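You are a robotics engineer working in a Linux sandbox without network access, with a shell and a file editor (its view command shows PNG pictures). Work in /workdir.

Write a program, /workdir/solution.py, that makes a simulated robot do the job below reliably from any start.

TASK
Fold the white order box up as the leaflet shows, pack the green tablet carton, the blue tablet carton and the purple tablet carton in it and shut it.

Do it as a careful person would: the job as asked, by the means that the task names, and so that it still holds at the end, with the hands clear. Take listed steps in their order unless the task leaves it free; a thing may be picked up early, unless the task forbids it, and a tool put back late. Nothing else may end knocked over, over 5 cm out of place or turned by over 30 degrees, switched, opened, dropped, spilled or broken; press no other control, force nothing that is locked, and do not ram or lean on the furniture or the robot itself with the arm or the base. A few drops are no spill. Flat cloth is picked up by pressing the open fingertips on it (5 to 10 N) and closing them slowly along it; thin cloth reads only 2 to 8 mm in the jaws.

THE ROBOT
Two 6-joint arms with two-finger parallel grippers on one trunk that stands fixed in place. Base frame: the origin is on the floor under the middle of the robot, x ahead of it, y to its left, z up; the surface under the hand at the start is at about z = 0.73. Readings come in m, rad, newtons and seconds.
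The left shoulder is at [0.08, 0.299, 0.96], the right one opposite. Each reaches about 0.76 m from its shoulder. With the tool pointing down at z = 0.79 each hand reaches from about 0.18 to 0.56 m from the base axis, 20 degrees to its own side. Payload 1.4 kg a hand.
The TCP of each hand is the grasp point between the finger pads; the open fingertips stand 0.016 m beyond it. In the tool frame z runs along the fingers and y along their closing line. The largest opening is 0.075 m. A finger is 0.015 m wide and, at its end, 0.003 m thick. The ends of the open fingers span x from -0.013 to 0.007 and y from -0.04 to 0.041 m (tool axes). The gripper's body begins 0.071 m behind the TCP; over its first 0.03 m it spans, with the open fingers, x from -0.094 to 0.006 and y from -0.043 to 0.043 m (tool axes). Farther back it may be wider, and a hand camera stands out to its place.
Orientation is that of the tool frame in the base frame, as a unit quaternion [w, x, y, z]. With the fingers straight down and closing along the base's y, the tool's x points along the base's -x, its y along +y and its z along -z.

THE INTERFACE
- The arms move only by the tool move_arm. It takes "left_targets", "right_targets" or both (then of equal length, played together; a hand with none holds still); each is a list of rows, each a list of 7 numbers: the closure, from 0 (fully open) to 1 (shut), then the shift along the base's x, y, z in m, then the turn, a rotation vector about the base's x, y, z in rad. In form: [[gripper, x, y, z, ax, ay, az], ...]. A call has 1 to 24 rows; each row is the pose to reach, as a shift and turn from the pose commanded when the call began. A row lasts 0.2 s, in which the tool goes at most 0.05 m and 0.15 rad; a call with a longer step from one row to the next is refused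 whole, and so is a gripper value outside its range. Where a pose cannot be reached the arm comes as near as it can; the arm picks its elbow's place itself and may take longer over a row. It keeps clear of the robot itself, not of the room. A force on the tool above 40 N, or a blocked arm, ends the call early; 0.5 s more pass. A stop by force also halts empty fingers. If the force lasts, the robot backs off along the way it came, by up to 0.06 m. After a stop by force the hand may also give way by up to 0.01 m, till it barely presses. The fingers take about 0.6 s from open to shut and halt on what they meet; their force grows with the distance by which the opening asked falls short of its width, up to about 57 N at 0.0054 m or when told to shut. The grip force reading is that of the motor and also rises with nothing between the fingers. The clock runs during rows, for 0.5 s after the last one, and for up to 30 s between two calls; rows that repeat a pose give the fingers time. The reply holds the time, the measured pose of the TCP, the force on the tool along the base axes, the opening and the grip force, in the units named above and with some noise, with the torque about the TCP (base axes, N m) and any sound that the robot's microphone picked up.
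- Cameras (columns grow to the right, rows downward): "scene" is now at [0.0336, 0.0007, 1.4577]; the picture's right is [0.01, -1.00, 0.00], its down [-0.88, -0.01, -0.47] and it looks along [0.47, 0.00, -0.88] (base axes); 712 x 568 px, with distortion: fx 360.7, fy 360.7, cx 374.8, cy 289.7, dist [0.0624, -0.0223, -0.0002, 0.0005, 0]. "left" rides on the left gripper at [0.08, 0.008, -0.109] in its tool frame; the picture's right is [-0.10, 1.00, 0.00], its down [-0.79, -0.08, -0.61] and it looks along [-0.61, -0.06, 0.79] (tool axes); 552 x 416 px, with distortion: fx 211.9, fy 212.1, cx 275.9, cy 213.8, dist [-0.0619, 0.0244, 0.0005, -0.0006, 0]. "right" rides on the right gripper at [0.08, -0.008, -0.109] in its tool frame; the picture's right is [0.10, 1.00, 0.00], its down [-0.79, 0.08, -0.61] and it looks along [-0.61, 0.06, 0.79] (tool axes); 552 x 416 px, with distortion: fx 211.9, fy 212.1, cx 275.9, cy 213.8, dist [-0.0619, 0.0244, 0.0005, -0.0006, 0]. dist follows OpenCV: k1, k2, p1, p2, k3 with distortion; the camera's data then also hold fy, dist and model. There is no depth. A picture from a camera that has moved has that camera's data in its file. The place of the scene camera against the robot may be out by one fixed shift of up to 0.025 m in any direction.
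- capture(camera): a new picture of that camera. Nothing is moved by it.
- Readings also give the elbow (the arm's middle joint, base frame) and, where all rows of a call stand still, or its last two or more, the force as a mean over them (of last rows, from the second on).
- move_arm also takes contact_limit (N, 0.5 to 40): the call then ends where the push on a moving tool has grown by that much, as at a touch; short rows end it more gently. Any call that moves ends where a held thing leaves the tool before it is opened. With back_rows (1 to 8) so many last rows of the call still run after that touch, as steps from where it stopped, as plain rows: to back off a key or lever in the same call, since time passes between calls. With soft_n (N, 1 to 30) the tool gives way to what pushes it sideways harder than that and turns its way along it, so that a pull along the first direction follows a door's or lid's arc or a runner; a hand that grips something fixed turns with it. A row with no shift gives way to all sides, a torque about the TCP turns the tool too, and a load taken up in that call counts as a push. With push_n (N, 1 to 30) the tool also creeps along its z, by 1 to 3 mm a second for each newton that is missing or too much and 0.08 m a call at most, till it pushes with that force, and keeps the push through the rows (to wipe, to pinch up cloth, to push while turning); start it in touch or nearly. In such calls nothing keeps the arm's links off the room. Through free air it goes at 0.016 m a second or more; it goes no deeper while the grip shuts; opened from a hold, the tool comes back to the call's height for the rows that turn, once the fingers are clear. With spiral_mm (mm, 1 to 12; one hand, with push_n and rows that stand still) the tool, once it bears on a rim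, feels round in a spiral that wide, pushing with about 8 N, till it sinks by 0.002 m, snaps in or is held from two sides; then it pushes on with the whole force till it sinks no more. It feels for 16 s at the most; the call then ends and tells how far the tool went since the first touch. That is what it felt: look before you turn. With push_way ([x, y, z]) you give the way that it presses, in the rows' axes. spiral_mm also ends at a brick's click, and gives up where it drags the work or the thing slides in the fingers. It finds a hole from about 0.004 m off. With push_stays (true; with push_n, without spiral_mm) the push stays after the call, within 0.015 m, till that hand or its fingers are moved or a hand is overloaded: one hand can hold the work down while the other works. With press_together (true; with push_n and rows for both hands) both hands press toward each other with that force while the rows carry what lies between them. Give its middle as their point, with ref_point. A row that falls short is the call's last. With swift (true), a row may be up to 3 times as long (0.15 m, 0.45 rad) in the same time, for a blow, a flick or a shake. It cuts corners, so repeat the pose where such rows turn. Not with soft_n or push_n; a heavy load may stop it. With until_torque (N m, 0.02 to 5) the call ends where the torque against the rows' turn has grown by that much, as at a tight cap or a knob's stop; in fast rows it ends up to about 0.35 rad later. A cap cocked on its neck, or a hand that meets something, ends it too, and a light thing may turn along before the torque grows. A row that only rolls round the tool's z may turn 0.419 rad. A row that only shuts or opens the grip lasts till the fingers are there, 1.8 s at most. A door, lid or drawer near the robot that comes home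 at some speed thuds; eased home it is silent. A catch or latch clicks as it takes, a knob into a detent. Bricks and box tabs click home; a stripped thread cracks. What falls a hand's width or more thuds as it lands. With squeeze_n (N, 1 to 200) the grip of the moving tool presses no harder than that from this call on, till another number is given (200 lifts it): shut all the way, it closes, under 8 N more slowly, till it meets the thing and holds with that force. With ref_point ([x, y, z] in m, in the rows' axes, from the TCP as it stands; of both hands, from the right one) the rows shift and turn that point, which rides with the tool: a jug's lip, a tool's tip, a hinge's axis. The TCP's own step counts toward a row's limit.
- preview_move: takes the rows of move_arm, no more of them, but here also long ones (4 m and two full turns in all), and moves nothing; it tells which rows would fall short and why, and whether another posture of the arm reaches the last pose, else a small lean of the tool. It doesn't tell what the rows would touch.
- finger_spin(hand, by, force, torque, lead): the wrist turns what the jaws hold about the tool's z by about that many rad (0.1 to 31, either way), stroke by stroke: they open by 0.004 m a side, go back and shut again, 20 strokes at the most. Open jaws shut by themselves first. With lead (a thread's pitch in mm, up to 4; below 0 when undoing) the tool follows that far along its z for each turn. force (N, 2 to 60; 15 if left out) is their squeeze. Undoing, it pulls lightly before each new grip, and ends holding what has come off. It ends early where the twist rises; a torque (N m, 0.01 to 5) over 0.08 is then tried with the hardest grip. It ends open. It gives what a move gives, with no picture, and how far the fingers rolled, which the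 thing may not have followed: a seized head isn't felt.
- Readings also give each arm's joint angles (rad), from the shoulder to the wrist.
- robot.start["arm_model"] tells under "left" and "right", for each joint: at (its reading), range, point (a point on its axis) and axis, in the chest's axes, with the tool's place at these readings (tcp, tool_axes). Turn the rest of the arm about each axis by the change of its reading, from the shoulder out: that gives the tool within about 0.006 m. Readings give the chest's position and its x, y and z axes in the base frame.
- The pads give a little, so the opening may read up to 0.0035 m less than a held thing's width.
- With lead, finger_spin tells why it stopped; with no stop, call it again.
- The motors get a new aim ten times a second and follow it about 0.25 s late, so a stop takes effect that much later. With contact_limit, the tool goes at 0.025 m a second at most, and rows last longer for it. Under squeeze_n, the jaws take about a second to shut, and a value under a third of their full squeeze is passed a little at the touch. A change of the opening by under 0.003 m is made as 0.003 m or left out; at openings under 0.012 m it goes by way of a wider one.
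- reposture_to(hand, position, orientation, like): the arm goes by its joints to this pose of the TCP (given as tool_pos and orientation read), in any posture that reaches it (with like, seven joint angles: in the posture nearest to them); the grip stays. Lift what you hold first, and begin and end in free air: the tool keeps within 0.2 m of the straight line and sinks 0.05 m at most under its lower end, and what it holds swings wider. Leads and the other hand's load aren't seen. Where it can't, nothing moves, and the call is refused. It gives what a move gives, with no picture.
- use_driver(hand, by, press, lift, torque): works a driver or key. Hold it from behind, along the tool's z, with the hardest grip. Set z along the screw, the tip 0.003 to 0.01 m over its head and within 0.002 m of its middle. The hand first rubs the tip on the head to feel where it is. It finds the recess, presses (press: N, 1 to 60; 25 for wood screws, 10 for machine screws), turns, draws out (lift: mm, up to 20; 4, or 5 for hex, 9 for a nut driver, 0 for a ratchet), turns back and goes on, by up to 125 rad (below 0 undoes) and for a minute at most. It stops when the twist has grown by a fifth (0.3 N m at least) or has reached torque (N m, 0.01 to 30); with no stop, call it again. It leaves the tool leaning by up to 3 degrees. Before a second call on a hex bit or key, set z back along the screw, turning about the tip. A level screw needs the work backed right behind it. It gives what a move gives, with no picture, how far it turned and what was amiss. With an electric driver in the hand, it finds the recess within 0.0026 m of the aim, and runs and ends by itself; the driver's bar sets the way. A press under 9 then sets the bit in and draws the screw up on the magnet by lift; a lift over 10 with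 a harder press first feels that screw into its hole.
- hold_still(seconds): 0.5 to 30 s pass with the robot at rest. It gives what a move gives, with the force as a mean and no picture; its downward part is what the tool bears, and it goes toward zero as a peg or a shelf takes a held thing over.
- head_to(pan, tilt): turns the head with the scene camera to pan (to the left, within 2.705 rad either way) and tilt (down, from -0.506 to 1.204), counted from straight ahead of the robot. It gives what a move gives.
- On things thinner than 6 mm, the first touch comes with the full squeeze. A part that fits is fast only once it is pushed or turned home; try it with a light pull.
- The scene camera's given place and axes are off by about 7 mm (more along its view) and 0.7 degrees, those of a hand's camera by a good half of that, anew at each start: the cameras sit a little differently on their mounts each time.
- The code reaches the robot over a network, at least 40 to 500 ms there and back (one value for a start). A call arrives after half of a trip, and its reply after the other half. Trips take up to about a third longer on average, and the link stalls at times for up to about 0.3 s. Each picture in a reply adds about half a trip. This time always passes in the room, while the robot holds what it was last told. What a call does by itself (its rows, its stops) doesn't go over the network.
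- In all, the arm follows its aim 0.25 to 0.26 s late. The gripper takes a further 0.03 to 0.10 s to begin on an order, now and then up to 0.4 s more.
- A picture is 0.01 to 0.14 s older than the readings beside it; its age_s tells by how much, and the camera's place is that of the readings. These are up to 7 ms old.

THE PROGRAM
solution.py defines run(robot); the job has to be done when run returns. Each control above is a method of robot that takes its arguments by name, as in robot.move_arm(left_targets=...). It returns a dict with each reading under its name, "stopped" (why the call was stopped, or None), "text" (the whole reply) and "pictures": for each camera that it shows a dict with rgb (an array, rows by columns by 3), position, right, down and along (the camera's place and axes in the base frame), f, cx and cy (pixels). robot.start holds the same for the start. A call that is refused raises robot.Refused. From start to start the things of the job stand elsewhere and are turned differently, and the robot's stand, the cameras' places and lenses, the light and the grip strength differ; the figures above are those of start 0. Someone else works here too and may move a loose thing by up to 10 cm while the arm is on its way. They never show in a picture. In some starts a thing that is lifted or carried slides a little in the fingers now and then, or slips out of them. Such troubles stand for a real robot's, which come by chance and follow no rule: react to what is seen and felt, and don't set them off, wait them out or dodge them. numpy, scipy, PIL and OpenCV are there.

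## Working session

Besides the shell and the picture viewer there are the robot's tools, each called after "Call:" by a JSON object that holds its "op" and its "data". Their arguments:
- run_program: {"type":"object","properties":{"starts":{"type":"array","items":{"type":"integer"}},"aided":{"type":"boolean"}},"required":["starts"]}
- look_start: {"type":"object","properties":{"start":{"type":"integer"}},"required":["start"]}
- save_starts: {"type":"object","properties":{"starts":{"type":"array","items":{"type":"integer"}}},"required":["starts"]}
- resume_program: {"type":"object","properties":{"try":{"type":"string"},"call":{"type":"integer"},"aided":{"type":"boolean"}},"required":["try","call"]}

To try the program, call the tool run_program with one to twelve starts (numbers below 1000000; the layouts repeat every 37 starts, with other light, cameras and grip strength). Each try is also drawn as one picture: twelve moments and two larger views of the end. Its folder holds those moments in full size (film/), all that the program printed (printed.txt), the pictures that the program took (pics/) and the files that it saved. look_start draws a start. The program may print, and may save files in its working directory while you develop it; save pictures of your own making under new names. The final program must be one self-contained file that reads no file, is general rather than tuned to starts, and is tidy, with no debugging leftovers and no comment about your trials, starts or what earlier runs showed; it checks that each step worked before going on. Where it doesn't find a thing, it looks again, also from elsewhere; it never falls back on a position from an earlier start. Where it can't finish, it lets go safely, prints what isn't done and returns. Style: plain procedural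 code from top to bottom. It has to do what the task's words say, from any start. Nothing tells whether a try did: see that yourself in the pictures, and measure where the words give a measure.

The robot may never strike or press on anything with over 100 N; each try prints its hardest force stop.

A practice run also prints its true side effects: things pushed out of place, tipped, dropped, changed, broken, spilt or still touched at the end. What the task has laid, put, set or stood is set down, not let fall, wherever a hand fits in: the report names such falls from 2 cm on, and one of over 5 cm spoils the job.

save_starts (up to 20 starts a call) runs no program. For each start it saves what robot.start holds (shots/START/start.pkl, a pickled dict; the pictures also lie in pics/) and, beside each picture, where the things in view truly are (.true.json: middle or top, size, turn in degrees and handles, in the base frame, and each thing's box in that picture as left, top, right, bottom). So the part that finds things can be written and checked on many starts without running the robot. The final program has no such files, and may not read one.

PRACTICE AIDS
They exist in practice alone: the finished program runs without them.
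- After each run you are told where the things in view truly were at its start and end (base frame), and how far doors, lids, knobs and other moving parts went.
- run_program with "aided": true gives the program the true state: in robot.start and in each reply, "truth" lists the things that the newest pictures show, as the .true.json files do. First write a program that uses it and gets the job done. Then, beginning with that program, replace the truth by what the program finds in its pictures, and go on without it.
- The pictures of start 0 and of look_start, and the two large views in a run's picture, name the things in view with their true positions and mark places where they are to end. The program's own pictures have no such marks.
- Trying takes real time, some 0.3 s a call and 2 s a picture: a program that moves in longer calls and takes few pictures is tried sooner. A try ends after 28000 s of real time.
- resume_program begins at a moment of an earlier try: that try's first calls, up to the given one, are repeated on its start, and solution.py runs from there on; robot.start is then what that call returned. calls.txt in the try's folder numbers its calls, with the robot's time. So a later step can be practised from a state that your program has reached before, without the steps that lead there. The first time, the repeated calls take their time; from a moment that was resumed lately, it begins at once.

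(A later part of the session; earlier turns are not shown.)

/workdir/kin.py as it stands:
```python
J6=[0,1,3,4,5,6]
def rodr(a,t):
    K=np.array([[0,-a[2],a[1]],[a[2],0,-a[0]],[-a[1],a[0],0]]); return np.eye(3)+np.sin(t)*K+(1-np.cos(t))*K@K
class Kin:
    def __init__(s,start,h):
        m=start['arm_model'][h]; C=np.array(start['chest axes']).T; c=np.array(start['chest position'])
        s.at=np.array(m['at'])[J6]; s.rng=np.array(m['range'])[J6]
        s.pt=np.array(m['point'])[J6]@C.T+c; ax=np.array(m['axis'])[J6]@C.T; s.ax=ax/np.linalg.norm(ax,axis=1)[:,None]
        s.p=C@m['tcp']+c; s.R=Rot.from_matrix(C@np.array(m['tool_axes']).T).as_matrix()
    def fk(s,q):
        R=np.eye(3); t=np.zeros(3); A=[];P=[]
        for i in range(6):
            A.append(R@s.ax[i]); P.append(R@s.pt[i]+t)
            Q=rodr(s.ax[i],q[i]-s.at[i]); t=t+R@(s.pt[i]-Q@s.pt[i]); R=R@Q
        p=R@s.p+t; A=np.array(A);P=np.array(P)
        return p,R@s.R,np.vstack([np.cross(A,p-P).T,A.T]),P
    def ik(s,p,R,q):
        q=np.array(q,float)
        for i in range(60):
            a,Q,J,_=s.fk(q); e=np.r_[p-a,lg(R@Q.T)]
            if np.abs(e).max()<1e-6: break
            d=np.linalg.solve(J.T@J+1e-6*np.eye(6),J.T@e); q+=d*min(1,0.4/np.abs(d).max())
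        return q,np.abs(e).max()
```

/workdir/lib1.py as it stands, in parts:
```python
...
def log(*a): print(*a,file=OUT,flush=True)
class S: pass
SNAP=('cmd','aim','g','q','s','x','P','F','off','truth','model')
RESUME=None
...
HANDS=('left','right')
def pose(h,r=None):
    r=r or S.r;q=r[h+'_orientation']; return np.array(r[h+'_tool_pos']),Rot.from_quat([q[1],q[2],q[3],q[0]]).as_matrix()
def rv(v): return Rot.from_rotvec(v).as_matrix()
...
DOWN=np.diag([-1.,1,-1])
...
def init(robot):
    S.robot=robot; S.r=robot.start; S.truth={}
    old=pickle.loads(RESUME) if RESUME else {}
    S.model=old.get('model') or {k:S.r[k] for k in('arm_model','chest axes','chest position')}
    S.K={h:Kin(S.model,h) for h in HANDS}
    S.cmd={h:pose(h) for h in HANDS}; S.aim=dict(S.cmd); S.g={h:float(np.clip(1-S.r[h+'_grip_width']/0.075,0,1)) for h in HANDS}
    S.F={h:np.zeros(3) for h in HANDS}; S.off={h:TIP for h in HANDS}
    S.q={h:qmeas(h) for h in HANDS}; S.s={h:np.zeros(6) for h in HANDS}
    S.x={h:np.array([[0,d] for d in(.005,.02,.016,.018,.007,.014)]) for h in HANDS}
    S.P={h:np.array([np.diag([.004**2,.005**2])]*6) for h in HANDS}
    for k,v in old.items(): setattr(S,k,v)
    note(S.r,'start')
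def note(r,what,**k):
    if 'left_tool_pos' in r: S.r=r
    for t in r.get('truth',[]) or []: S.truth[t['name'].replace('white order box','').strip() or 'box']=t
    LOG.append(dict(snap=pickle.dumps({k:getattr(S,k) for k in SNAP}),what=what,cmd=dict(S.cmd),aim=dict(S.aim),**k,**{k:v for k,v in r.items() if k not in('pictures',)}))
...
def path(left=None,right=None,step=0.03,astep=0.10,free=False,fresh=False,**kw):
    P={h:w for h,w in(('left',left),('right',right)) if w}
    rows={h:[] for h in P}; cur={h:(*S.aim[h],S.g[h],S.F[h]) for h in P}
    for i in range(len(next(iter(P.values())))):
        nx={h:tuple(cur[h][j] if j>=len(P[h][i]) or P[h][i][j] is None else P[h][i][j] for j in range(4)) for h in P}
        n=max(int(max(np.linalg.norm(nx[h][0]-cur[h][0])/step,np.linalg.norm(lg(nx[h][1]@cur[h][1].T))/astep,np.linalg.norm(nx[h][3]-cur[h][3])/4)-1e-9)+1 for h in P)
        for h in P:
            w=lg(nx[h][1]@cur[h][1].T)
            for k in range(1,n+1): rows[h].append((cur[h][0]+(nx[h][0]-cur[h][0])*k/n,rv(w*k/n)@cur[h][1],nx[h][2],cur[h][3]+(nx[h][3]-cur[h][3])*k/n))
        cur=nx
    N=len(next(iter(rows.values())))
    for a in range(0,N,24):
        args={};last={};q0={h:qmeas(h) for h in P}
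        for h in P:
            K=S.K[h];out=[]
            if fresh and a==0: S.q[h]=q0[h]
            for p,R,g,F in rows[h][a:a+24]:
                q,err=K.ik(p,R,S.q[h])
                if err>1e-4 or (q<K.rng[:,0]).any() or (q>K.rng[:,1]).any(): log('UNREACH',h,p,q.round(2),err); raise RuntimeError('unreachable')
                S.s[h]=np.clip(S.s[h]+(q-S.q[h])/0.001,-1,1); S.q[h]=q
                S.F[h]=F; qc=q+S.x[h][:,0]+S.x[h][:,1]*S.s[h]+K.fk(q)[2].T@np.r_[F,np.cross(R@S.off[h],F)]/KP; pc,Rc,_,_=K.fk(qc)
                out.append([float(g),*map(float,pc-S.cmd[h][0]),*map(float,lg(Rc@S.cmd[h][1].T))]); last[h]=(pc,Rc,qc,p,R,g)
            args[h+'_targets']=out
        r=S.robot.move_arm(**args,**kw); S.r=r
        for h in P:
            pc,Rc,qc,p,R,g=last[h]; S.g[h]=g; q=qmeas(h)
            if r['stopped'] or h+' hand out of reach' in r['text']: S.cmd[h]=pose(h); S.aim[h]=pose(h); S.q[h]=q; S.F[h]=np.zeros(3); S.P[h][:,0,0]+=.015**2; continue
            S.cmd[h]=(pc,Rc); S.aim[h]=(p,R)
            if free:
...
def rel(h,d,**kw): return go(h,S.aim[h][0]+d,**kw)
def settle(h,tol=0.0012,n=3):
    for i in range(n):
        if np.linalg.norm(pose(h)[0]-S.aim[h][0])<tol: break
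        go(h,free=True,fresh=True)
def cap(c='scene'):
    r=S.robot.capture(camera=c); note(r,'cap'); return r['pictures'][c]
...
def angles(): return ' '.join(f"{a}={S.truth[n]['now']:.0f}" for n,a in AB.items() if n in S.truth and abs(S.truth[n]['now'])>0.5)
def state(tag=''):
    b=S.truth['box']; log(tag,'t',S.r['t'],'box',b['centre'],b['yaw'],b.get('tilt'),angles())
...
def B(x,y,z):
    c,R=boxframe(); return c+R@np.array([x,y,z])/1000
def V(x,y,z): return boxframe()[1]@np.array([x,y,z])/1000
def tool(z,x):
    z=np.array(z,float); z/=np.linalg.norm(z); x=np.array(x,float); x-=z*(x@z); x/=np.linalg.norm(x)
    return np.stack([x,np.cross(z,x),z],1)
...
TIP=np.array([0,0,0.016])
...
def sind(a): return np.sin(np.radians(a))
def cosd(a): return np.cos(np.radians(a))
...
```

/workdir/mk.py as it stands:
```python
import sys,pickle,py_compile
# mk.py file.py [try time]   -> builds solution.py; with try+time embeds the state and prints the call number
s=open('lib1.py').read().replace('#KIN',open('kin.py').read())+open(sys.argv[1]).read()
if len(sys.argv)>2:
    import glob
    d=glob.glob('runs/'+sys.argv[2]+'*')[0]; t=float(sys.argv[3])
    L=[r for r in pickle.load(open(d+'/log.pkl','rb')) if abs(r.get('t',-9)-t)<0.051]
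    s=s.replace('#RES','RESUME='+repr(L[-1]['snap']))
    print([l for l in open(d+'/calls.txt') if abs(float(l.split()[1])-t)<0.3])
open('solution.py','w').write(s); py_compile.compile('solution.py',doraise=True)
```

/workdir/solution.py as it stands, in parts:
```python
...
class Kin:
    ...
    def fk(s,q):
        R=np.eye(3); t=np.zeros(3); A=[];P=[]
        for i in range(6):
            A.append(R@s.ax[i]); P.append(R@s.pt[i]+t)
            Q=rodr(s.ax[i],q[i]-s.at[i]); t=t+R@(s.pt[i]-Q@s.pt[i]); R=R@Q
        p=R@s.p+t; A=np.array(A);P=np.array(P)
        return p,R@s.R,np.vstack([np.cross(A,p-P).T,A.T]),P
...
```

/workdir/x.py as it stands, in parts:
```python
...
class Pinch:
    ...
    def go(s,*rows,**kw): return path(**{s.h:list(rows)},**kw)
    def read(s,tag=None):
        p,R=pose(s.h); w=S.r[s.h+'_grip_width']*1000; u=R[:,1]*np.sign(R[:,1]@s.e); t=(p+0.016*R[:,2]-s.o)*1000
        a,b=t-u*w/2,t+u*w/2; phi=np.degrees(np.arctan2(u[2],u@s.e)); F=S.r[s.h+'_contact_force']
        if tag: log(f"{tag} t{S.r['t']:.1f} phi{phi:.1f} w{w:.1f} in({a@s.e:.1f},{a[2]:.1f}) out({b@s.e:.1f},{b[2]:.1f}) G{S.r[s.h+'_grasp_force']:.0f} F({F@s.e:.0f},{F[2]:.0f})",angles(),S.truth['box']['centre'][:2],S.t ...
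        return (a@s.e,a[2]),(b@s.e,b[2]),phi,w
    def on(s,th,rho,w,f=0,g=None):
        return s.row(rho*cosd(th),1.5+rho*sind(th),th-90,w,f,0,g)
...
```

```bash
cd /workdir; python3 -c "
import pickle,numpy as np
np.set_printoptions(precision=3,suppress=True)
s=pickle.load(open('shots/4/start.pkl','rb'))
for h in ('left','right'):
  m=s['arm_model'][h]
  for k in ('at','range','point','axis'): print(h,k,np.array(m[k]).tolist())
"
cat > e8.py <<'E'
def main():
    cap(); state()
    h,sg='left',-1; n=h+' side'
    def rest(tag):
        P.go(*[P.on(b,rho,3,2,1) for b in np.linspace(t,t-50,5)]); P.go(P.on(t-50,rho,40)); P.read('  open')
        for i in range(3): note(S.robot.hold_still(seconds=4),'still'); log('    wait',S.r['t'],S.truth[n]['now'])
    for t,T in((120,0.5),(120,5),(120,20),(120,30),(132,5)):
        P=Pinch(h,(sg*86.5,0),(sg,0),(0,-1),''); a=S.truth[n]['now']; rho=18
        P.go(P.on(a,rho,40)); P.go(P.on(a,rho,3,g=1)); P.go(*[P.on(b,rho,3,2,1) for b in np.linspace(a,t,6)]); P.read(str(t))
        note(S.robot.hold_still(seconds=T),'still'); P.read('held'); log(S.truth[n]['now'],S.r[h+'_ft_torque']); rest('')
E
cat ops2.py e8.py > x.py; python3 mk.py x.py 015 145.0
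```

```text
left at [0.44925, 0.13055, 0.0, 1.5228, 1.48964, 1.56207, 0.44384]
left range [[-2.58309, 3.01942], [-1.53589, 2.05949], [0.0, 0.0], [0.03491, 3.05433], [-1.53589, 1.53589], [0.03491, 3.10669], [-2.05949, 2.05949]]
left point [[0.06, 0.3, -0.0409], [0.078, 0.2913, 0.0], [0.078, 0.2913, 0.0], [0.109, 0.2764, 0.2618], [0.3334, 0.1682, 0.3014], [0.3688, 0.1511, 0.2273], [0.3331, 0.168, 0.1921]]
left axis [[0.0, 0.0, -1.0], [0.4343, 0.9008, 0.0], [0.0, 0.0, 0.0], [0.4343, 0.9008, 0.0], [0.4343, 0.9008, 0.0], [0.9008, -0.4343, -0.0014], [0.0051, 0.0072, 1.0]]
right at [0.56653, 0.3091, 0.0, 1.50552, 1.32802, 1.56032, 0.55397]
right range [[-2.58309, 3.01942], [-1.53589, 2.05949], [0.0, 0.0], [0.03491, 3.05433], [-1.53589, 1.53589], [0.03491, 3.10669], [-2.05949, 2.05949]]
right point [[0.06, -0.3, -0.0409], [0.0769, -0.2892, 0.0], [0.0769, -0.2892, 0.0], [0.1446, -0.2462, 0.2515], [0.3574, -0.1108, 0.2506], [0.3907, -0.0896, 0.1765], [0.3572, -0.1105, 0.1413]]
right axis [[0.0, 0.0, 1.0], [-0.5367, 0.8438, 0.0], [0.0, 0.0, 0.0], [-0.5367, 0.8438, 0.0], [-0.5367, 0.8438, 0.0], [-0.8438, -0.5367, 0.001], [-0.0065, 0.0082, -0.9999]]
['114 145.0 s move_arm\n']
```

Call:
{"op": "resume_program", "data": {"try": "015_start4", "call": 114, "aided": true}}

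```text
start 4: the program crashed; ended at 296 s after 39 calls; force stops 0; side effects: order box left side is still touched; picture: runs/016_start4/film.png
truly, at the start (base frame, m): white order box middle [0.359, 0.01, 0.731], turned -93.0 degrees; green tablet carton middle [0.303, 0.261, 0.738], turned -142.0 degrees; white order box inside top [0.361, 0.01, 0.733], turned -93.0 degrees; blue tablet carton middle [0.516, 0.186, 0.738], turned -15.0 degrees; purple tablet carton middle [0.472, -0.189, 0.738], turned 132.0 degrees; white order box right front ear middle [0.275, -0.093, 0.731], turned to -0.0 degrees (shut 90.0, open 0.0); white order box right side middle [0.354, -0.097, 0.731], turned to 0.0 degrees (shut 90.0, open 0.0); white order box right back ear middle [0.43, -0.1, 0.731], turned to 0.0 degrees (shut 90.0, open 0.0); white order box front wall middle [0.282, 0.014, 0.731], turned to -0.0 degrees (shut 90.0, open 0.0); white order box wall top middle [0.258, 0.015, 0.731], turned to -0.0 degrees (shut 90.0, open 0.0); white order box inner wall middle [0.234, 0.016, 0.731], turned to 0.0 degrees (shut 90.0, open 0.0); white order box back wall middle [0.436, 0.006, 0.731], turned to -0.0 degrees (shut 90.0, open 0.0); white order box left front ear middle [0.286, 0.121, 0.731], turned to -0.0 degrees (shut 90.0, open 0.0); white order box left side middle [0.364, 0.117, 0.731], turned to 0.0 degrees (shut 90.0, open 0.0); white order box right lid wing middle [0.506, -0.094, 0.731], turned to 0.0 degrees (shut 90.0, open 0.0); white order box lid middle [0.508, 0.003, 0.731], turned to -0.0 degrees (shut 90.0, open 0.0)
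truly, at the end (base frame, m): white order box middle [0.346, -0.008, 0.732], turned -97.0 degrees; green tablet carton middle [0.303, 0.261, 0.738], turned -142.0 degrees; white order box inside top [0.348, -0.008, 0.734], turned -97.0 degrees; blue tablet carton middle [0.516, 0.186, 0.738], turned -15.0 degrees; purple tablet carton middle [0.472, -0.189, 0.738], turned 132.0 degrees; white order box left side middle [0.357, 0.086, 0.751], turned to 67.4 degrees (shut 90.0, open 0.0); white order box left back ear middle [0.433, 0.077, 0.752], turned to 0.1 degrees (shut 90.0, open 0.0); white order box left front ear middle [0.279, 0.095, 0.75], turned to 0.3 degrees (shut 90.0, open 0.0); white order box front wall middle [0.27, 0.001, 0.732], turned to 0.5 degrees (shut 90.0, open 0.0); white order box back wall middle [0.423, -0.017, 0.733], turned to -0.0 degrees (shut 90.0, open 0.0); white order box wall top middle [0.246, 0.004, 0.732], turned to -0.0 degrees (shut 90.0, open 0.0); white order box left lid wing middle [0.508, 0.07, 0.733], turned to 0.1 degrees (shut 90.0, open 0.0); grooved post middle [0.393, -0.374, 0.794], turned -90.0 degrees; white order box inner wall middle [0.223, 0.007, 0.732], turned to -0.0 degrees (shut 90.0, open 0.0); white order box lid middle [0.495, -0.025, 0.733], turned to -0.0 degrees (shut 90.0, open 0.0); grooved post middle [0.393, -0.43, 0.794], turned -90.0 degrees
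truly, parts that move: white order box right front ear turns from 90 (shut) to 0 (open) degrees: -0 at the start, -0 to -0 on the way, -0 at the end; white order box right side turns from 90 (shut) to 0 (open) degrees: 0 at the start, 0 to 12.6 on the way, 12.6 at the end; white order box right back ear turns from 90 (shut) to 0 (open) degrees: 0 at the start, 0 to 0.1 on the way, 0.1 at the end; white order box front wall turns from 90 (shut) to 0 (open) degrees: -0 at the start, -0 to 0.6 on the way, 0.5 at the end; white order box wall top turns from 90 (shut) to 0 (open) degrees: -0 at the start, -0 to -0 on the way, -0 at the end; white order box inner wall turns from 90 (shut) to 0 (open) degrees: 0 at the start, 0 to 0 on the way, -0 at the end; white order box back wall turns from 90 (shut) to 0 (open) degrees: -0 at the start, -0.2 to 0.6 on the way, -0 at the end; white order box left front ear turns from 90 (shut) to 0 (open) degrees: -0 at the start, -0 to 0.3 on the way, 0.3 at the end
Traceback (most recent call last):
  File "solution.py", line 129, in run
    try: main()
         ~~~~^^
  File "solution.py", line 163, in main
    P.go(P.on(a,rho,40)); P.go(P.on(a,rho,3,g=1)); P.go(*[P.on(b,rho,3,2,1) for b in np.linspace(a,t,6)]); P.read(str(t))
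                                                   ~~~~^^^^^^^^^^^^^^^^^^^^^^^^^^^^^^^^^^^^^^^^^^^^^^^^^^
  File "solution.py", line 141, in go
    def go(s,*rows,**kw): return path(**{s.h:list(rows)},**kw)
                                 ~~~~^^^^^^^^^^^^^^^^^^^^^^^^^
  File "solution.py", line 77, in path
    if err>1e-4 or (q<K.rng[:,0]).any() or (q>K.rng[:,1]).any(): log('UNREACH',h,p,q.round(2),err); raise RuntimeError('unreachable')
                                                                                                    ^^^^^^^^^^^^^^^^^^^^^^^^^^^^^^^^^
RuntimeError: unreachable
```

```bash
cd /workdir; cat $(ls -d runs/* | tail -1)/log.txt | cut -c1-200
```

```text
 t 145.0 box [0.363, -0.007, 0.731] -92.0 0 Rs=12 Ls=65
120 t150.8 phi27.4 w2.1 in(-15.8,21.5) out(-14.0,22.5) G51 F(1,3) Rs=12 Ls=116 [0.368, -0.015] -92.0 0
held t151.9 phi28.2 w2.1 in(-14.0,21.4) out(-12.2,22.4) G51 F(2,4) Rs=12 Ls=117 [0.367, -0.013] -91.0 0
116.9 [-0.09, 0.15, 0.04]
  open t155.8 phi-20.1 w40.0 in(-12.3,26.2) out(25.3,12.5) G0 F(-1,-1) Rs=12 Ls=66 [0.36, -0.006] -93.0 0
    wait 160.4 65.7
    wait 164.9 65.7
    wait 169.5 65.7
120 t174.0 phi28.0 w2.1 in(-15.5,22.7) out(-13.6,23.7) G51 F(2,3) Rs=12 Ls=117 [0.364, -0.014] -92.0 0
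held t179.6 phi28.6 w2.1 in(-14.2,22.6) out(-12.4,23.7) G51 F(2,4) Rs=12 Ls=117 [0.364, -0.012] -92.0 0
117.3 [-0.09, 0.18, 0.05]
  open t183.6 phi-20.2 w40.0 in(-12.7,27.8) out(24.8,14.0) G0 F(-0,0) Rs=12 Ls=67 [0.356, -0.005] -94.0 0
    wait 188.1 67.1
    wait 192.7 67.1
    wait 197.2 67.1
120 t201.8 phi28.7 w2.1 in(-15.9,23.7) out(-14.0,24.7) G51 F(1,5) Rs=12 Ls=118 [0.357, -0.012] -94.0 0
held t222.3 phi29.2 w2.1 in(-15.4,23.8) out(-13.5,24.8) G52 F(1,5) Rs=12 Ls=118 [0.357, -0.012] -93.0 0
117.9 [-0.08, 0.06, -0.03]
  open t226.8 phi-20.0 w40.0 in(-12.1,29.1) out(25.5,15.4) G0 F(0,-1) Rs=12 Ls=68 [0.351, -0.005] -95.0 0
    wait 231.3 67.9
    wait 235.9 67.9
    wait 240.4 67.9
120 t244.9 phi28.2 w2.1 in(-15.8,22.8) out(-14.0,23.8) G51 F(1,5) Rs=12 Ls=117 fw=1 [0.354, -0.013] -94.0 0
held t275.5 phi28.7 w2.1 in(-14.6,22.9) out(-12.7,23.9) G51 F(0,5) Rs=13 Ls=118 [0.354, -0.012] -94.0 0
117.6 [-0.06, 0.08, 0.0]
  open t279.9 phi-20.1 w40.0 in(-11.3,26.7) out(26.3,13.0) G0 F(-0,-0) Rs=13 Ls=68 [0.347, -0.005] -96.0 0
    wait 284.5 67.9
    wait 289.1 67.9
    wait 293.6 67.9
UNREACH left [0.3537 0.0584 0.7568] [0.83 1.37 0.72 1.59 2.09 0.87] 2.434850061849847e-08
```

```bash
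cd /workdir
cat > ops2.py <<'E'
UP=np.array([0,0,1.])
class Pinch:
    # hinge frame: r outward (mm), z up (mm); phi>0: top of tool leans inward
    def __init__(s,h,hinge,out,xdir,lean=0):
        s.h=h; s.o=B(*hinge,0); s.e=V(*out,0)*1000; s.x=V(*xdir,0)*1000; s.lean=lean
    def R(s,phi): return tool(sind(phi)*s.e-cosd(phi)*UP,s.x)@rv([0,-np.radians(s.lean),0])
    def u(s,phi): return cosd(phi)*s.e+sind(phi)*UP
    def row(s,r,z,phi,w,f,side=-1,g=None):
        R=s.R(phi); p=s.o+(r*s.e+z*UP-side*w/2*s.u(phi))/1000-0.016*R[:,2]
        return (p,R,1-w/75 if g is None else max(0,min(1,1-g/75)),np.array([0,0,-f]))
    def at(s,y): S.off[s.h]=np.array([0,y/1000*np.sign(s.R(0)[:,1]@s.e),0.016])
    def go(s,*rows,**kw): return path(**{s.h:list(rows)},**kw)
    def read(s,tag=None):
        p,R=pose(s.h); w=S.r[s.h+'_grip_width']*1000; u=R[:,1]*np.sign(R[:,1]@s.e); t=(p+0.016*R[:,2]-s.o)*1000
        a,b=t-u*w/2,t+u*w/2; phi=np.degrees(np.arctan2(u[2],u@s.e)); F=S.r[s.h+'_contact_force']
        if tag: log(f"{tag} t{S.r['t']:.1f} phi{phi:.1f} w{w:.1f} in({a@s.e:.1f},{a[2]:.1f}) out({b@s.e:.1f},{b[2]:.1f}) G{S.r[s.h+'_grasp_force']:.0f} F({F@s.e:.0f},{F[2]:.0f})",angles(),S.truth['box']['centre'][:2],S.truth['box']['yaw'],S.truth['box']['tilt'])
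        return (a@s.e,a[2]),(b@s.e,b[2]),phi,w
    def on(s,th,rho,w,f=0,g=None):
        return s.row(rho*cosd(th),1.5+rho*sind(th),th-90,w,f,0,g)
    def scoop(s,L,th0,th=50,w=30):
        ez=L*sind(th0); er=L*cosd(th0); rc=er-(ez-2)/np.tan(np.radians(th)); depth=(ez-2)/sind(th)
        s.go(s.row(er+10,45,th-90,w,0,1),free=True); s.go(s.row(er+10,4,th-90,w,0,1),free=True); settle(s.h); s.read('low')
        s.go(s.row(rc-3,4,th-90,w,0,1),step=0.006); s.read('under')
        s.go(s.on(th,L-depth,3),step=0.004,squeeze_n=200); s.go(s.on(th,L-depth,3,g=0)); s.read('grip')
        return L-depth
    def pry(s,L,d,f=20,clear=5,top=33):
        W=min(75,L+d+2*clear-1); s.at(0); S.robot.move_arm(**{s.h+'_targets':[[S.g[s.h],0,0,0,0,0,0]]},squeeze_n=200)
        s.go(s.row(L+clear,50,-7,W,0,1),free=True); s.go(s.row(L+clear,8,-7,W,0,1),free=True); settle(s.h); s.at(W/2)
        s.go(s.row(L+clear,0,-7,W,0,1),s.row(L+clear,0,-7,W,f,1),step=0.005); zo=s.read('down')[1][1]
        r=L+clear-W; s.at(-W/2)
        s.go(s.row(r,zo+3,3,W,f),astep=0.04); a,b,phi,w=s.read('inner'); zi=a[1]
        p0=np.degrees(np.arcsin((zo-zi)/w)); c=p0; s.at(-W/4)
        for i in range(4):
            s.go(s.row(r,zi,c,W,f),astep=0.04); phi=s.read('level')[2]
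            if phi<p0+0.3: break
            c-=min(1,phi-p0)
        s.go(s.row(r,zi,c,L+d,f,g=L+d-1),s.row(r,zi,c,L+d,f,g=L+d-1)); a,b,phi,w=s.read('close')
        if S.r[s.h+'_grasp_force']<4: s.go(s.row(r,zi,c,L+d-5,f,g=L+d-10),squeeze_n=8); a,b,phi,w=s.read('close2')
        s.d=d=w-L+0.7; s.r=r=a[0]; s.zi=zi; s.bias=c+2.3; s.L=L; s.f=f; s.at(-w/2)
        def lift(ph):
            D=d*cosd(ph)+np.sqrt(L*L-(d*sind(ph))**2)
            return s.inner(ph,D,g=D-10)
        s.go(*[lift(p) for p in(1,5,10,15)],astep=0.04,squeeze_n=8); s.read('lift')
        s.go(*[lift(p) for p in np.linspace(15,top,4)[1:]],astep=0.05,squeeze_n=5); s.read('lift')
        s.go(s.inner(top,75),s.inner(top,75),s.inner(2,75),squeeze_n=200); s.read('back')
    def inner(s,ph,w,g=None,f=None): return s.row(s.r-3+3*cosd(ph),s.zi+3*sind(ph),ph+s.bias,w,s.f if f is None else f,-1,g)
    def over(s,th0,top):
        L,d=s.L,s.d; E=lambda t:np.array([L*cosd(t)+d,L*sind(t)-1.5]); lift=E(th0)[1]-2.5
        rows=[]
        for ph in np.linspace(2,top,7):
            t=np.arange(th0-5,140,.5); e=E(t); k=np.argmin(abs(-e[0]*sind(ph)+e[1]*cosd(ph)-lift)[t<100+ph]); w=e[0][k]*cosd(ph)+e[1][k]*sind(ph)+1.5; rows.append((ph,w,t[k]))
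        log(np.round(rows))
        s.at(-28)
        for ph,w,t in rows[::2]: s.go(s.inner(ph,w,g=w-4),s.inner(ph,w,g=w-4),squeeze_n=6); s.read('fold')
        s.at(-15)
        for w in(35,25,18,12,8):
            if w<rows[-1][1]: s.go(s.inner(top,w),s.inner(top,w),squeeze_n=14); s.read('shut')
        cap(s.h); s.read('held')
        s.go(*[s.inner(top,w) for w in(15,25,35,45,55,55)],squeeze_n=200); s.read('open')
    def leave(s):
        a,b,phi,w=s.read(); s.r=a[0]+3-3*cosd(phi); ph=phi-s.bias
        s.go(s.inner(ph,w),s.inner(ph,w,f=0)); rel(s.h,[0,0,0.07]); s.read('left')
E
cat > e6.py <<'E'
PARK={'left':[0.33,0.3,0.92],'right':[0.33,-0.3,0.92]}
def park(h): go(h,PARK[h],DOWN,free=True); cap(); state('park')
def main():
    path(left=[(np.array(PARK['left']),DOWN,0)],right=[(np.array(PARK['right']),DOWN,0)],free=True); cap(); state()
    for h,sg,d,top in(('right',1,26,33),('left',-1,24,36)):
        P=Pinch(h,(sg*86.5,0),(sg,0),(0,-1)); P.pry(41,d); P.over(S.truth[h+' side']['now'],top); P.leave(); park(h)
    for h,sg,d,top in(('right',1,20,33),('left',-1,18,36)):
        P=Pinch(h,(sg*82,150),(sg,0),(0,-1)); P.pry(30,d); cap(h); P.over(S.truth[h+' lid wing']['now'],top); P.leave(); park(h)
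E
cat ops2.py e6.py > x.py; python3 mk.py x.py
```

```text
(no output)
```

Call:
{"op": "run_program", "data": {"starts": [4], "aided": true}}

```text
start 4: the program crashed; ended at 11 s after 10 calls; force stops 0; side effects: none; picture: runs/017_start4/film.png
truly, at the start (base frame, m): white order box middle [0.359, 0.01, 0.731], turned -93.0 degrees; green tablet carton middle [0.303, 0.261, 0.738], turned -142.0 degrees; white order box inside top [0.361, 0.01, 0.733], turned -93.0 degrees; blue tablet carton middle [0.516, 0.186, 0.738], turned -15.0 degrees; purple tablet carton middle [0.472, -0.189, 0.738], turned 132.0 degrees; white order box right front ear middle [0.275, -0.093, 0.731], turned to -0.0 degrees (shut 90.0, open 0.0); white order box right side middle [0.354, -0.097, 0.731], turned to 0.0 degrees (shut 90.0, open 0.0); white order box right back ear middle [0.43, -0.1, 0.731], turned to 0.0 degrees (shut 90.0, open 0.0); white order box front wall middle [0.282, 0.014, 0.731], turned to -0.0 degrees (shut 90.0, open 0.0); white order box wall top middle [0.258, 0.015, 0.731], turned to -0.0 degrees (shut 90.0, open 0.0); white order box inner wall middle [0.234, 0.016, 0.731], turned to 0.0 degrees (shut 90.0, open 0.0); white order box back wall middle [0.436, 0.006, 0.731], turned to -0.0 degrees (shut 90.0, open 0.0); white order box left front ear middle [0.286, 0.121, 0.731], turned to -0.0 degrees (shut 90.0, open 0.0); white order box left side middle [0.364, 0.117, 0.731], turned to 0.0 degrees (shut 90.0, open 0.0); white order box right lid wing middle [0.506, -0.094, 0.731], turned to 0.0 degrees (shut 90.0, open 0.0); white order box lid middle [0.508, 0.003, 0.731], turned to -0.0 degrees (shut 90.0, open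 0.0)
truly, at the end (base frame, m): white order box middle [0.359, 0.01, 0.731], turned -93.0 degrees; green tablet carton middle [0.303, 0.261, 0.738], turned -142.0 degrees; white order box inside top [0.361, 0.01, 0.733], turned -93.0 degrees; blue tablet carton middle [0.516, 0.186, 0.738], turned -15.0 degrees; purple tablet carton middle [0.472, -0.189, 0.738], turned 132.0 degrees; white order box right side middle [0.354, -0.097, 0.731], turned to 0.0 degrees (shut 90.0, open 0.0); white order box right front ear middle [0.275, -0.093, 0.731], turned to -0.0 degrees (shut 90.0, open 0.0); white order box right back ear middle [0.43, -0.1, 0.731], turned to 0.0 degrees (shut 90.0, open 0.0); white order box front wall middle [0.282, 0.014, 0.731], turned to -0.0 degrees (shut 90.0, open 0.0); white order box back wall middle [0.436, 0.006, 0.731], turned to -0.0 degrees (shut 90.0, open 0.0); white order box wall top middle [0.258, 0.015, 0.731], turned to -0.0 degrees (shut 90.0, open 0.0); white order box inner wall middle [0.234, 0.016, 0.731], turned to 0.0 degrees (shut 90.0, open 0.0); white order box right lid wing middle [0.506, -0.094, 0.731], turned to 0.0 degrees (shut 90.0, open 0.0); white order box lid middle [0.508, 0.003, 0.731], turned to -0.0 degrees (shut 90.0, open 0.0); white order box left side middle [0.364, 0.117, 0.731], turned to 0.0 degrees (shut 90.0, open 0.0); white order box left front ear middle [0.286, 0.121, 0.731], turned to -0.0 degrees (shut 90.0, open 0.0)
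truly, parts that move: white order box right front ear turns from 90 (shut) to 0 (open) degrees: -0 at the start, -0 to -0 on the way, -0 at the end; white order box right side turns from 90 (shut) to 0 (open) degrees: 0 at the start, 0 to 0 on the way, 0 at the end; white order box right back ear turns from 90 (shut) to 0 (open) degrees: 0 at the start, 0 to 0 on the way, 0 at the end; white order box front wall turns from 90 (shut) to 0 (open) degrees: -0 at the start, -0 to -0 on the way, -0 at the end; white order box wall top turns from 90 (shut) to 0 (open) degrees: -0 at the start, -0 to -0 on the way, -0 at the end; white order box inner wall turns from 90 (shut) to 0 (open) degrees: 0 at the start, 0 to 0 on the way, 0 at the end; white order box back wall turns from 90 (shut) to 0 (open) degrees: -0 at the start, -0 to -0 on the way, -0 at the end; white order box left front ear turns from 90 (shut) to 0 (open) degrees: -0 at the start, -0 to -0 on the way, -0 at the end
Traceback (most recent call last):
  File "solution.py", line 129, in run
    try: main()
         ~~~~^^
  File "solution.py", line 198, in main
    P=Pinch(h,(sg*86.5,0),(sg,0),(0,-1)); P.pry(41,d); P.over(S.truth[h+' side']['now'],top); P.leave(); park(h)
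                                          ~~~~~^^^^^^
  File "solution.py", line 161, in pry
    s.go(s.row(r,zo+3,3,W,f),astep=0.04); a,b,phi,w=s.read('inner'); zi=a[1]
    ~~~~^^^^^^^^^^^^^^^^^^^^^^^^^^^^^^^^
  File "solution.py", line 142, in go
    def go(s,*rows,**kw): return path(**{s.h:list(rows)},**kw)
                                 ~~~~^^^^^^^^^^^^^^^^^^^^^^^^^
  File "solution.py", line 82, in path
    r=S.robot.move_arm(**args,**kw); S.r=r
Refused: row 1 steps farther than a row can; nothing moved
```

```bash
cd /workdir; cat $(ls -d runs/* | tail -1)/log.txt | cut -c1-200
```

```text
 t 2.0 box [0.359, 0.01, 0.731] -93.0 0 
down t10.4 phi-7.1 w74.8 in(-26.2,8.4) out(48.0,-0.8) G0 F(0,22)  [0.359, 0.01] -93.0 0
```

```bash
cd /workdir; python3 - <<'E'
s=open('lib1.py').read()
s=s.replace("cur={h:(*S.aim[h],S.g[h],S.F[h]) for h in P}","cur={h:(*S.aim[h],S.g[h],S.F[h],S.o[h]) for h in P}")
s=s.replace("else P[h][i][j] for j in range(4)) for h in P}","else P[h][i][j] for j in range(4))+(S.off[h],) for h in P}")
s=s.replace("np.linalg.norm(nx[h][3]-cur[h][3])/4)-1e-9)","np.linalg.norm(nx[h][3]-cur[h][3])/4,np.linalg.norm(np.cross(nx[h][4]-cur[h][4],nx[h][1].T@nx[h][3]))/0.4)-1e-9)")
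s=s.replace("cur[h][3]+(nx[h][3]-cur[h][3])*k/n))","cur[h][3]+(nx[h][3]-cur[h][3])*k/n,cur[h][4]+(nx[h][4]-cur[h][4])*k/n))")
s=s.replace("for p,R,g,F in rows[h][a:a+24]:","for p,R,g,F,o in rows[h][a:a+24]:").replace("S.F[h]=F; qc","S.F[h]=F; S.o[h]=o; qc").replace("np.cross(R@S.off[h],F)","np.cross(R@o,F)")
s=s.replace("S.off={h:TIP for h in HANDS}","S.off={h:TIP for h in HANDS}; S.o=dict(S.off)").replace("'off','truth'","'off','o','truth'")
open('lib1.py','w').write(s)
E
cat > mock.py <<'E'
# dry run of solution.py on a kinematic stand-in: catches errors, refused rows, unreachable poses
import sys,pickle,json,glob,runpy,os,numpy as np
from scipy.spatial.transform import Rotation as Rot
n=sys.argv[1]; st=pickle.load(open(f'shots/{n}/start.pkl','rb')); tr={}
for f in glob.glob(f'shots/{n}/pics/*.true.json'):
    for t in json.load(open(f))['things']: tr[t['name']]=t
for a in sys.argv[2:]:
    k,v=a.split('='); tr['white order box '+k]=dict(name='white order box '+k,now=float(v))
st['truth']=list(tr.values())
class Robot:
    class Refused(Exception): pass
    start=st; r=dict(st); calls=0
    def __init__(s):
        s.cmd={h:(np.array(st[h+'_tool_pos']),Rot.from_quat(np.roll(st[h+'_orientation'],-1))) for h in('left','right')}
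    def move_arm(s,**k):
        s.r=dict(s.r,stopped=None,text=''); s.calls+=1
        for h in('left','right'):
            rows=k.get(h+'_targets')
            if not rows: continue
            A=np.vstack([np.zeros(7),rows]); assert len(rows)<=24 and A[:,0].min()>=0 and A[:,0].max()<=1
            assert np.linalg.norm(np.diff(A[:,1:4],axis=0),axis=1).max()<=.05,'long step'
            assert (Rot.from_rotvec(A[1:,4:])*Rot.from_rotvec(A[:-1,4:]).inv()).magnitude().max()<=.15,'long turn'
            s.cmd[h]=(s.cmd[h][0]+A[-1,1:4],Rot.from_rotvec(A[-1,4:])*s.cmd[h][1]); p,R=G['S'].aim[h]; q=G['S'].q[h]; p,R=G['S'].K[h].fk(q)[:2]
            s.r[h+'_tool_pos']=list(p); s.r[h+'_orientation']=list(np.roll(Rot.from_matrix(R).as_quat(),1)); s.r[h+'_grip_width']=.075*(1-A[-1,0])
            s.r[h+'_joint angles']=list(np.insert(q,2,0)); s.r[h+'_grasp_force']=10; n=len(rows)
        s.r['t']+=n*.2+.7; return s.r
    def capture(s,camera): return dict(pictures=st['pictures'])
    def hold_still(s,seconds): return s.r
    def head_to(s,**k): return s.r
os.makedirs('/tmp/mock',exist_ok=True); os.chdir('/tmp/mock'); G={}; exec(compile(open('/workdir/solution.py').read(),'solution.py','exec'),G); R=Robot(); G['run'](R); print('mock ok',R.calls,'calls',round(R.r['t']),'s')
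E
python3 mk.py x.py; python3 mock.py 4 "right side=28" "left side=28" "right lid wing=28" "left lid wing=28" 2>&1 | tail -5; tail -3 /tmp/mock/log.txt
```

```text
                                                       ~~~~^^^^^^^^^^^^^^^^^^^^^^^^^^^^^^^^^^^^^^^^^^^^^^^^^^^^^^^^^^^^^^^^^^^^^^^^^^^^^^^^^^^^^^^^^^^^^^^^^^^^^^
  File "solution.py", line 77, in path
    if err>1e-4 or (q<K.rng[:,0]).any() or (q>K.rng[:,1]).any(): log('UNREACH',h,p,q.round(2),err); raise RuntimeError('unreachable')
                                                                                                    ^^^^^^^^^^^^^^^^^^^^^^^^^^^^^^^^^
RuntimeError: unreachable
open t32.7 phi33.0 w55.0 in(-29.0,4.6) out(17.1,34.6) G10 F(0,0) Rs=28 Ls=28 Rw=28 Lw=28 [0.359, 0.01] -93.0 0
   STOP None ['']
UNREACH right [ 0.3552 -0.0618  0.8097] [0.76 1.14 0.89 1.55 1.96 0.9 ] 5.415148190968111e-10
```

```bash
cd /workdir; cat > reach.py <<'E'
import numpy as np,pickle
from scipy.spatial.transform import Rotation as Rot
def lg(R): return Rot.from_matrix(R).as_rotvec()
exec(open('kin.py').read())
st=pickle.load(open('shots/4/start.pkl','rb')); K={h:Kin(st,h) for h in('left','right')}
def tool(z,x):
    z=np.array(z,float); z/=np.linalg.norm(z); x=np.array(x,float); x-=z*(x@z); x/=np.linalg.norm(x); return np.stack([x,np.cross(z,x),z],1)
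def ok(h,p,R,m=0.06):
    k=K[h]; sg=1 if h=='left' else -1; az=np.arctan2(p[1]-.3*sg,p[0]-.06); x=-R[:,0]; j6=(np.arctan2(x[1],x[0])-az+np.pi)%(2*np.pi)-np.pi
    for s6 in(1,-1):
        q,e=k.ik(p,R,[-sg*az,.8,1.4,.9,1.57,s6*j6])
        if e<1e-4 and (q>k.rng[:,0]+m).all() and (q<k.rng[:,1]-m).all() and q[2]<2.7: return q
def rng(h,x,y,out,xd):
    e=np.array([*out,0.]); good=[]
    for sgn in(1,-1):
        last=None
        for ph in range(0,75,5):
            a=np.radians(ph*sgn); R=tool(np.sin(a)*e-np.cos(a)*np.array([0,0,1.]),[*xd,0]); p=np.array([x,y,.745])-.016*R[:,2]
            if ok(h,p,R) is None: break
            last=ph*sgn
        good.append(last)
    return '   --   ' if good[0] is None else f'{good[1]:3d}..{good[0]:2d} '
if __name__=='__main__':
  for name,out,xd in(('out=-y',(0,-1),(-1,0)),('out=+x cam -y',(1,0),(0,-1)),('out=+x cam +y',(1,0),(0,1))):
    print('right arm',name); ys=(.15,.08,0,-.08,-.15,-.22); print('     ',''.join(f'{y:7.2f} ' for y in ys))
    for x in(.22,.28,.34,.40,.46,.52,.58,.62): print(x,' ',''.join(rng('right',x,y,out,xd) for y in ys))
E
python3 reach.py
```

```text
right arm out=-y
         0.15    0.08    0.00   -0.08   -0.15   -0.22 
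0.22   -70.. 5 -70..20 -65..35 -45..45 -70..60 -70..70 
0.28   -70.. 0 -70..15 -70..30 -70..40 -70..55 -70..65 
0.34      --   -70.. 5 -70..25 -70..35 -70..50 -70..60 
0.4      --      --   -70..15 -70..30 -70..40 -70..55 
0.46      --      --      --   -70..15 -70..30 -70..45 
0.52      --      --      --      --   -70.. 5 -60..20 
0.58      --      --      --      --      --      --   
0.62      --      --      --      --      --      --   
right arm out=+x cam -y
         0.15    0.08    0.00   -0.08   -0.15   -0.22 
0.22   -10..70 -30..70 -45..70 -50..70 -55..25 -60.. 0 
0.28      --   -20..70 -35..70 -40..70 -45..35 -50..15 
0.34      --   -10..70 -25..70 -30..70 -35..65 -40..30 
0.4      --      --   -10..70 -20..70 -25..65 -30..45 
0.46      --      --     0..70 -10..70 -15..70 -20..60 
0.52      --      --      --     0..70  -5..70 -10..70 
0.58      --      --      --      --      --     0..70 
0.62      --      --      --      --      --      --   
right arm out=+x cam +y
         0.15    0.08    0.00   -0.08   -0.15   -0.22 
0.22      --      --      --      --      --      --   
0.28      --      --      --      --      --   -50.. 5 
0.34      --      --      --      --   -40..15 -40..20 
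0.4      --      --      --      --   -30..40 -30..35 
0.46      --      --      --   -20.. 5 -20..60 -25..60 
0.52      --      --      --    -5..70 -10..65 -10..65 
0.58      --      --      --      --     0..70   0..70 
0.62      --      --      --      --      --      --   
```

```bash
cd /workdir; cat top.py geo.py; python3 - <<'E'
import json,glob
for n in range(37):
    tr={}
    for f in glob.glob(f'shots/{n}/pics/*.true.json'):
        for t in json.load(open(f))['things']: tr[t['name']]=t
    f=lambda k:(f"({tr[k]['centre'][0]:.2f},{tr[k]['centre'][1]:.2f})" if k in tr else '  --  ')
    print(n,f('white order box'),int(tr['white order box']['yaw']) if 'white order box' in tr else None,*[f(c+' tablet carton') for c in('green','blue','purple')])
E
```

```text
from geo import *
import pickle,sys
ims=[]
for i in range(37):
    s=pickle.load(open(f'shots/{i}/start.pkl','rb')); c=s['pictures']['scene']
    im=rectify(c,[0.85,0.55,0.73],[0,-1,0],[-1,0,0],1.1,0.8,0.004).copy()
    d={}
    for cc in ['scene','left','right']:
        for t in json.load(open(f'shots/{i}/pics/000_{cc}.true.json'))['things']: d[t['name']]=t
    px=lambda p:(int((0.55-p[1])/0.004),int((0.85-p[0])/0.004))
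    for x in(0.2,0.4,0.6): cv2.line(im,px([x,.55]),px([x,-.55]),(255,255,0),1)
    cv2.line(im,px([0,0]),px([1,0]),(255,255,0),1)
    b=d['white order box'];a=np.radians(b['yaw']);R=np.array([[np.cos(a),-np.sin(a)],[np.sin(a),np.cos(a)]])
    o=np.array([[-85,-145],[85,-145],[127,-100],[127,100],[112,185],[75,233],[-75,233],[-112,185],[-127,100],[-127,-100]])/1000@R.T+b['centre'][:2]
    cv2.polylines(im,[np.array([px(p) for p in o])],True,(255,0,0),1); cv2.circle(im,px(b['centre']),2,(255,0,0),-1)
    for n,col in(('green',(0,255,0)),('blue',(0,0,255)),('purple',(255,0,255))):
        if n+' tablet carton' in d: cv2.circle(im,px(d[n+' tablet carton']['centre']),7,col,1)
    cv2.putText(im,str(i),(3,18),0,0.6,(255,0,0),2); ims.append(im)
ims+=[ims[0]*0]*5
cv2.imwrite('pics/ov.png',np.vstack([np.hstack(ims[r*7:r*7+7]) for r in range(6)])[:,:,::-1])
import numpy as np, cv2, json
def loadpic(path):
    c=json.load(open(path.replace('.png','.json')))
    c={k:(np.array(v) if isinstance(v,list) else v) for k,v in c.items()}
    c['rgb']=cv2.imread(path)[:,:,::-1].copy(); return c
def project(c,P):
    P=np.asarray(P,float); d=P-c['position']
    z=d@c['along']; x=(d@c['right'])/z; y=(d@c['down'])/z
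    k1,k2,p1,p2,k3=c['dist']; r2=x*x+y*y; s=1+k1*r2+k2*r2*r2+k3*r2**3
    u=x*s+2*p1*x*y+p2*(r2+2*x*x); v=y*s+p1*(r2+2*y*y)+2*p2*x*y
    return np.stack([c['f']*u+c['cx'],c['fy']*v+c['cy']],-1)
def rectify(c,o,ex,ey,w,h,res):
    X,Y=np.meshgrid(np.arange(int(w/res))*res,np.arange(int(h/res))*res)
    P=np.asarray(o)+X[...,None]*np.asarray(ex)+Y[...,None]*np.asarray(ey)
    uv=project(c,P).astype(np.float32)
    return cv2.remap(c['rgb'],uv[...,0],uv[...,1],cv2.INTER_CUBIC)
0 (0.43,0.04) 101 (0.51,0.28) (0.34,0.27) (0.34,-0.22)
1 (0.29,0.07) -67 (0.32,0.28) (0.51,0.28) (0.29,-0.19)
2 (0.41,0.08) -93 (0.41,0.28) (0.62,0.24) (0.36,-0.15)
3 (0.36,0.04) -92 (0.30,0.24) (0.57,0.22) (0.48,-0.18)
4 (0.36,0.01) -93 (0.30,0.26) (0.52,0.19) (0.47,-0.19)
5 (0.35,0.06) -82 (0.28,0.29) (0.45,0.26) (0.40,-0.17)
6 (0.36,0.02) -96 (0.34,0.23) (0.45,0.22) (0.40,-0.18)
7 (0.40,-0.06) -88 (0.27,0.17) (0.43,0.13) (0.37,-0.26)
8 (0.26,-0.10) -150 (0.37,0.07) (0.52,-0.12)   --  
9 (0.43,-0.03) -105 (0.65,0.10) (0.54,0.14) (0.47,-0.40)
10 (0.47,-0.09) 96 (0.33,0.16) (0.22,0.18) (0.34,-0.27)
11 (0.56,0.17) 148 (0.39,0.27) (0.33,0.00) (0.38,-0.20)
12 (0.39,0.05) -115 (0.35,0.26) (0.56,0.24) (0.53,-0.20)
13 (0.38,0.03) 170 (0.35,0.24) (0.49,0.23) (0.52,-0.24)
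14 (0.49,0.01) -69 (0.39,0.19) (0.58,0.23) (0.48,-0.25)
15 (0.38,-0.13) -22 (0.29,0.14) (0.59,0.12) (0.44,-0.38)
16 (0.46,-0.09) -69 (0.46,0.13) (0.62,0.13) (0.53,-0.35)
17 (0.43,0.14) 111 (0.26,0.22) (0.43,0.33) (0.38,-0.16)
18 (0.41,-0.11) -68 (0.33,0.17) (0.63,0.11) (0.57,-0.28)
19 (0.45,-0.06) 109 (0.47,0.15) (0.28,0.15) (0.28,-0.29)
20 (0.46,0.12) -59 (0.42,0.32) (0.72,0.34) (0.47,-0.10)
21 (0.46,-0.09) -115 (0.35,0.12) (0.62,0.14) (0.48,-0.35)
22 (0.38,-0.04) -112 (0.27,0.16) (0.56,0.17) (0.35,-0.28)
23 (0.43,-0.13) 145 (0.38,0.12) (0.67,-0.07) (0.49,-0.42)
24 (0.46,0.18) -114 (0.32,0.34) (0.56,0.36) (0.40,-0.09)
25 (0.34,0.02) -93 (0.28,0.21) (0.60,0.25) (0.37,-0.24)
26 (0.47,-0.01) -114 (0.61,0.19) (0.52,0.16) (0.55,-0.26)
27 (0.49,-0.03) -143 (0.36,0.28) (0.50,0.25) (0.40,-0.29)
28 (0.33,0.00) -106 (0.29,0.26) (0.60,0.12) (0.49,-0.28)
29 (0.47,-0.01) -76 (0.59,0.19) (0.32,0.16) (0.38,-0.24)
30 (0.40,0.02) -57 (0.30,0.20) (0.51,0.24) (0.29,-0.32)
31 (0.29,-0.08) -86 (0.36,0.11) (0.50,0.18) (0.35,-0.30)
32 (0.48,-0.01) -72 (0.51,0.23) (0.65,0.28) (0.54,-0.23)
33 (0.41,0.13) -149 (0.28,0.28) (0.48,0.30) (0.43,-0.16)
34 (0.42,-0.10) -119 (0.59,0.17) (0.45,0.16) (0.43,-0.33)
35 (0.41,-0.02) -125 (0.51,0.24) (0.60,0.26) (0.36,-0.24)
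36 (0.50,0.10) -63 (0.38,0.32) (0.53,0.33) (0.50,-0.14)
```

```bash
cd /workdir; rm -f pics/ov.png; python3 top.py
```

```text
(no output)
```

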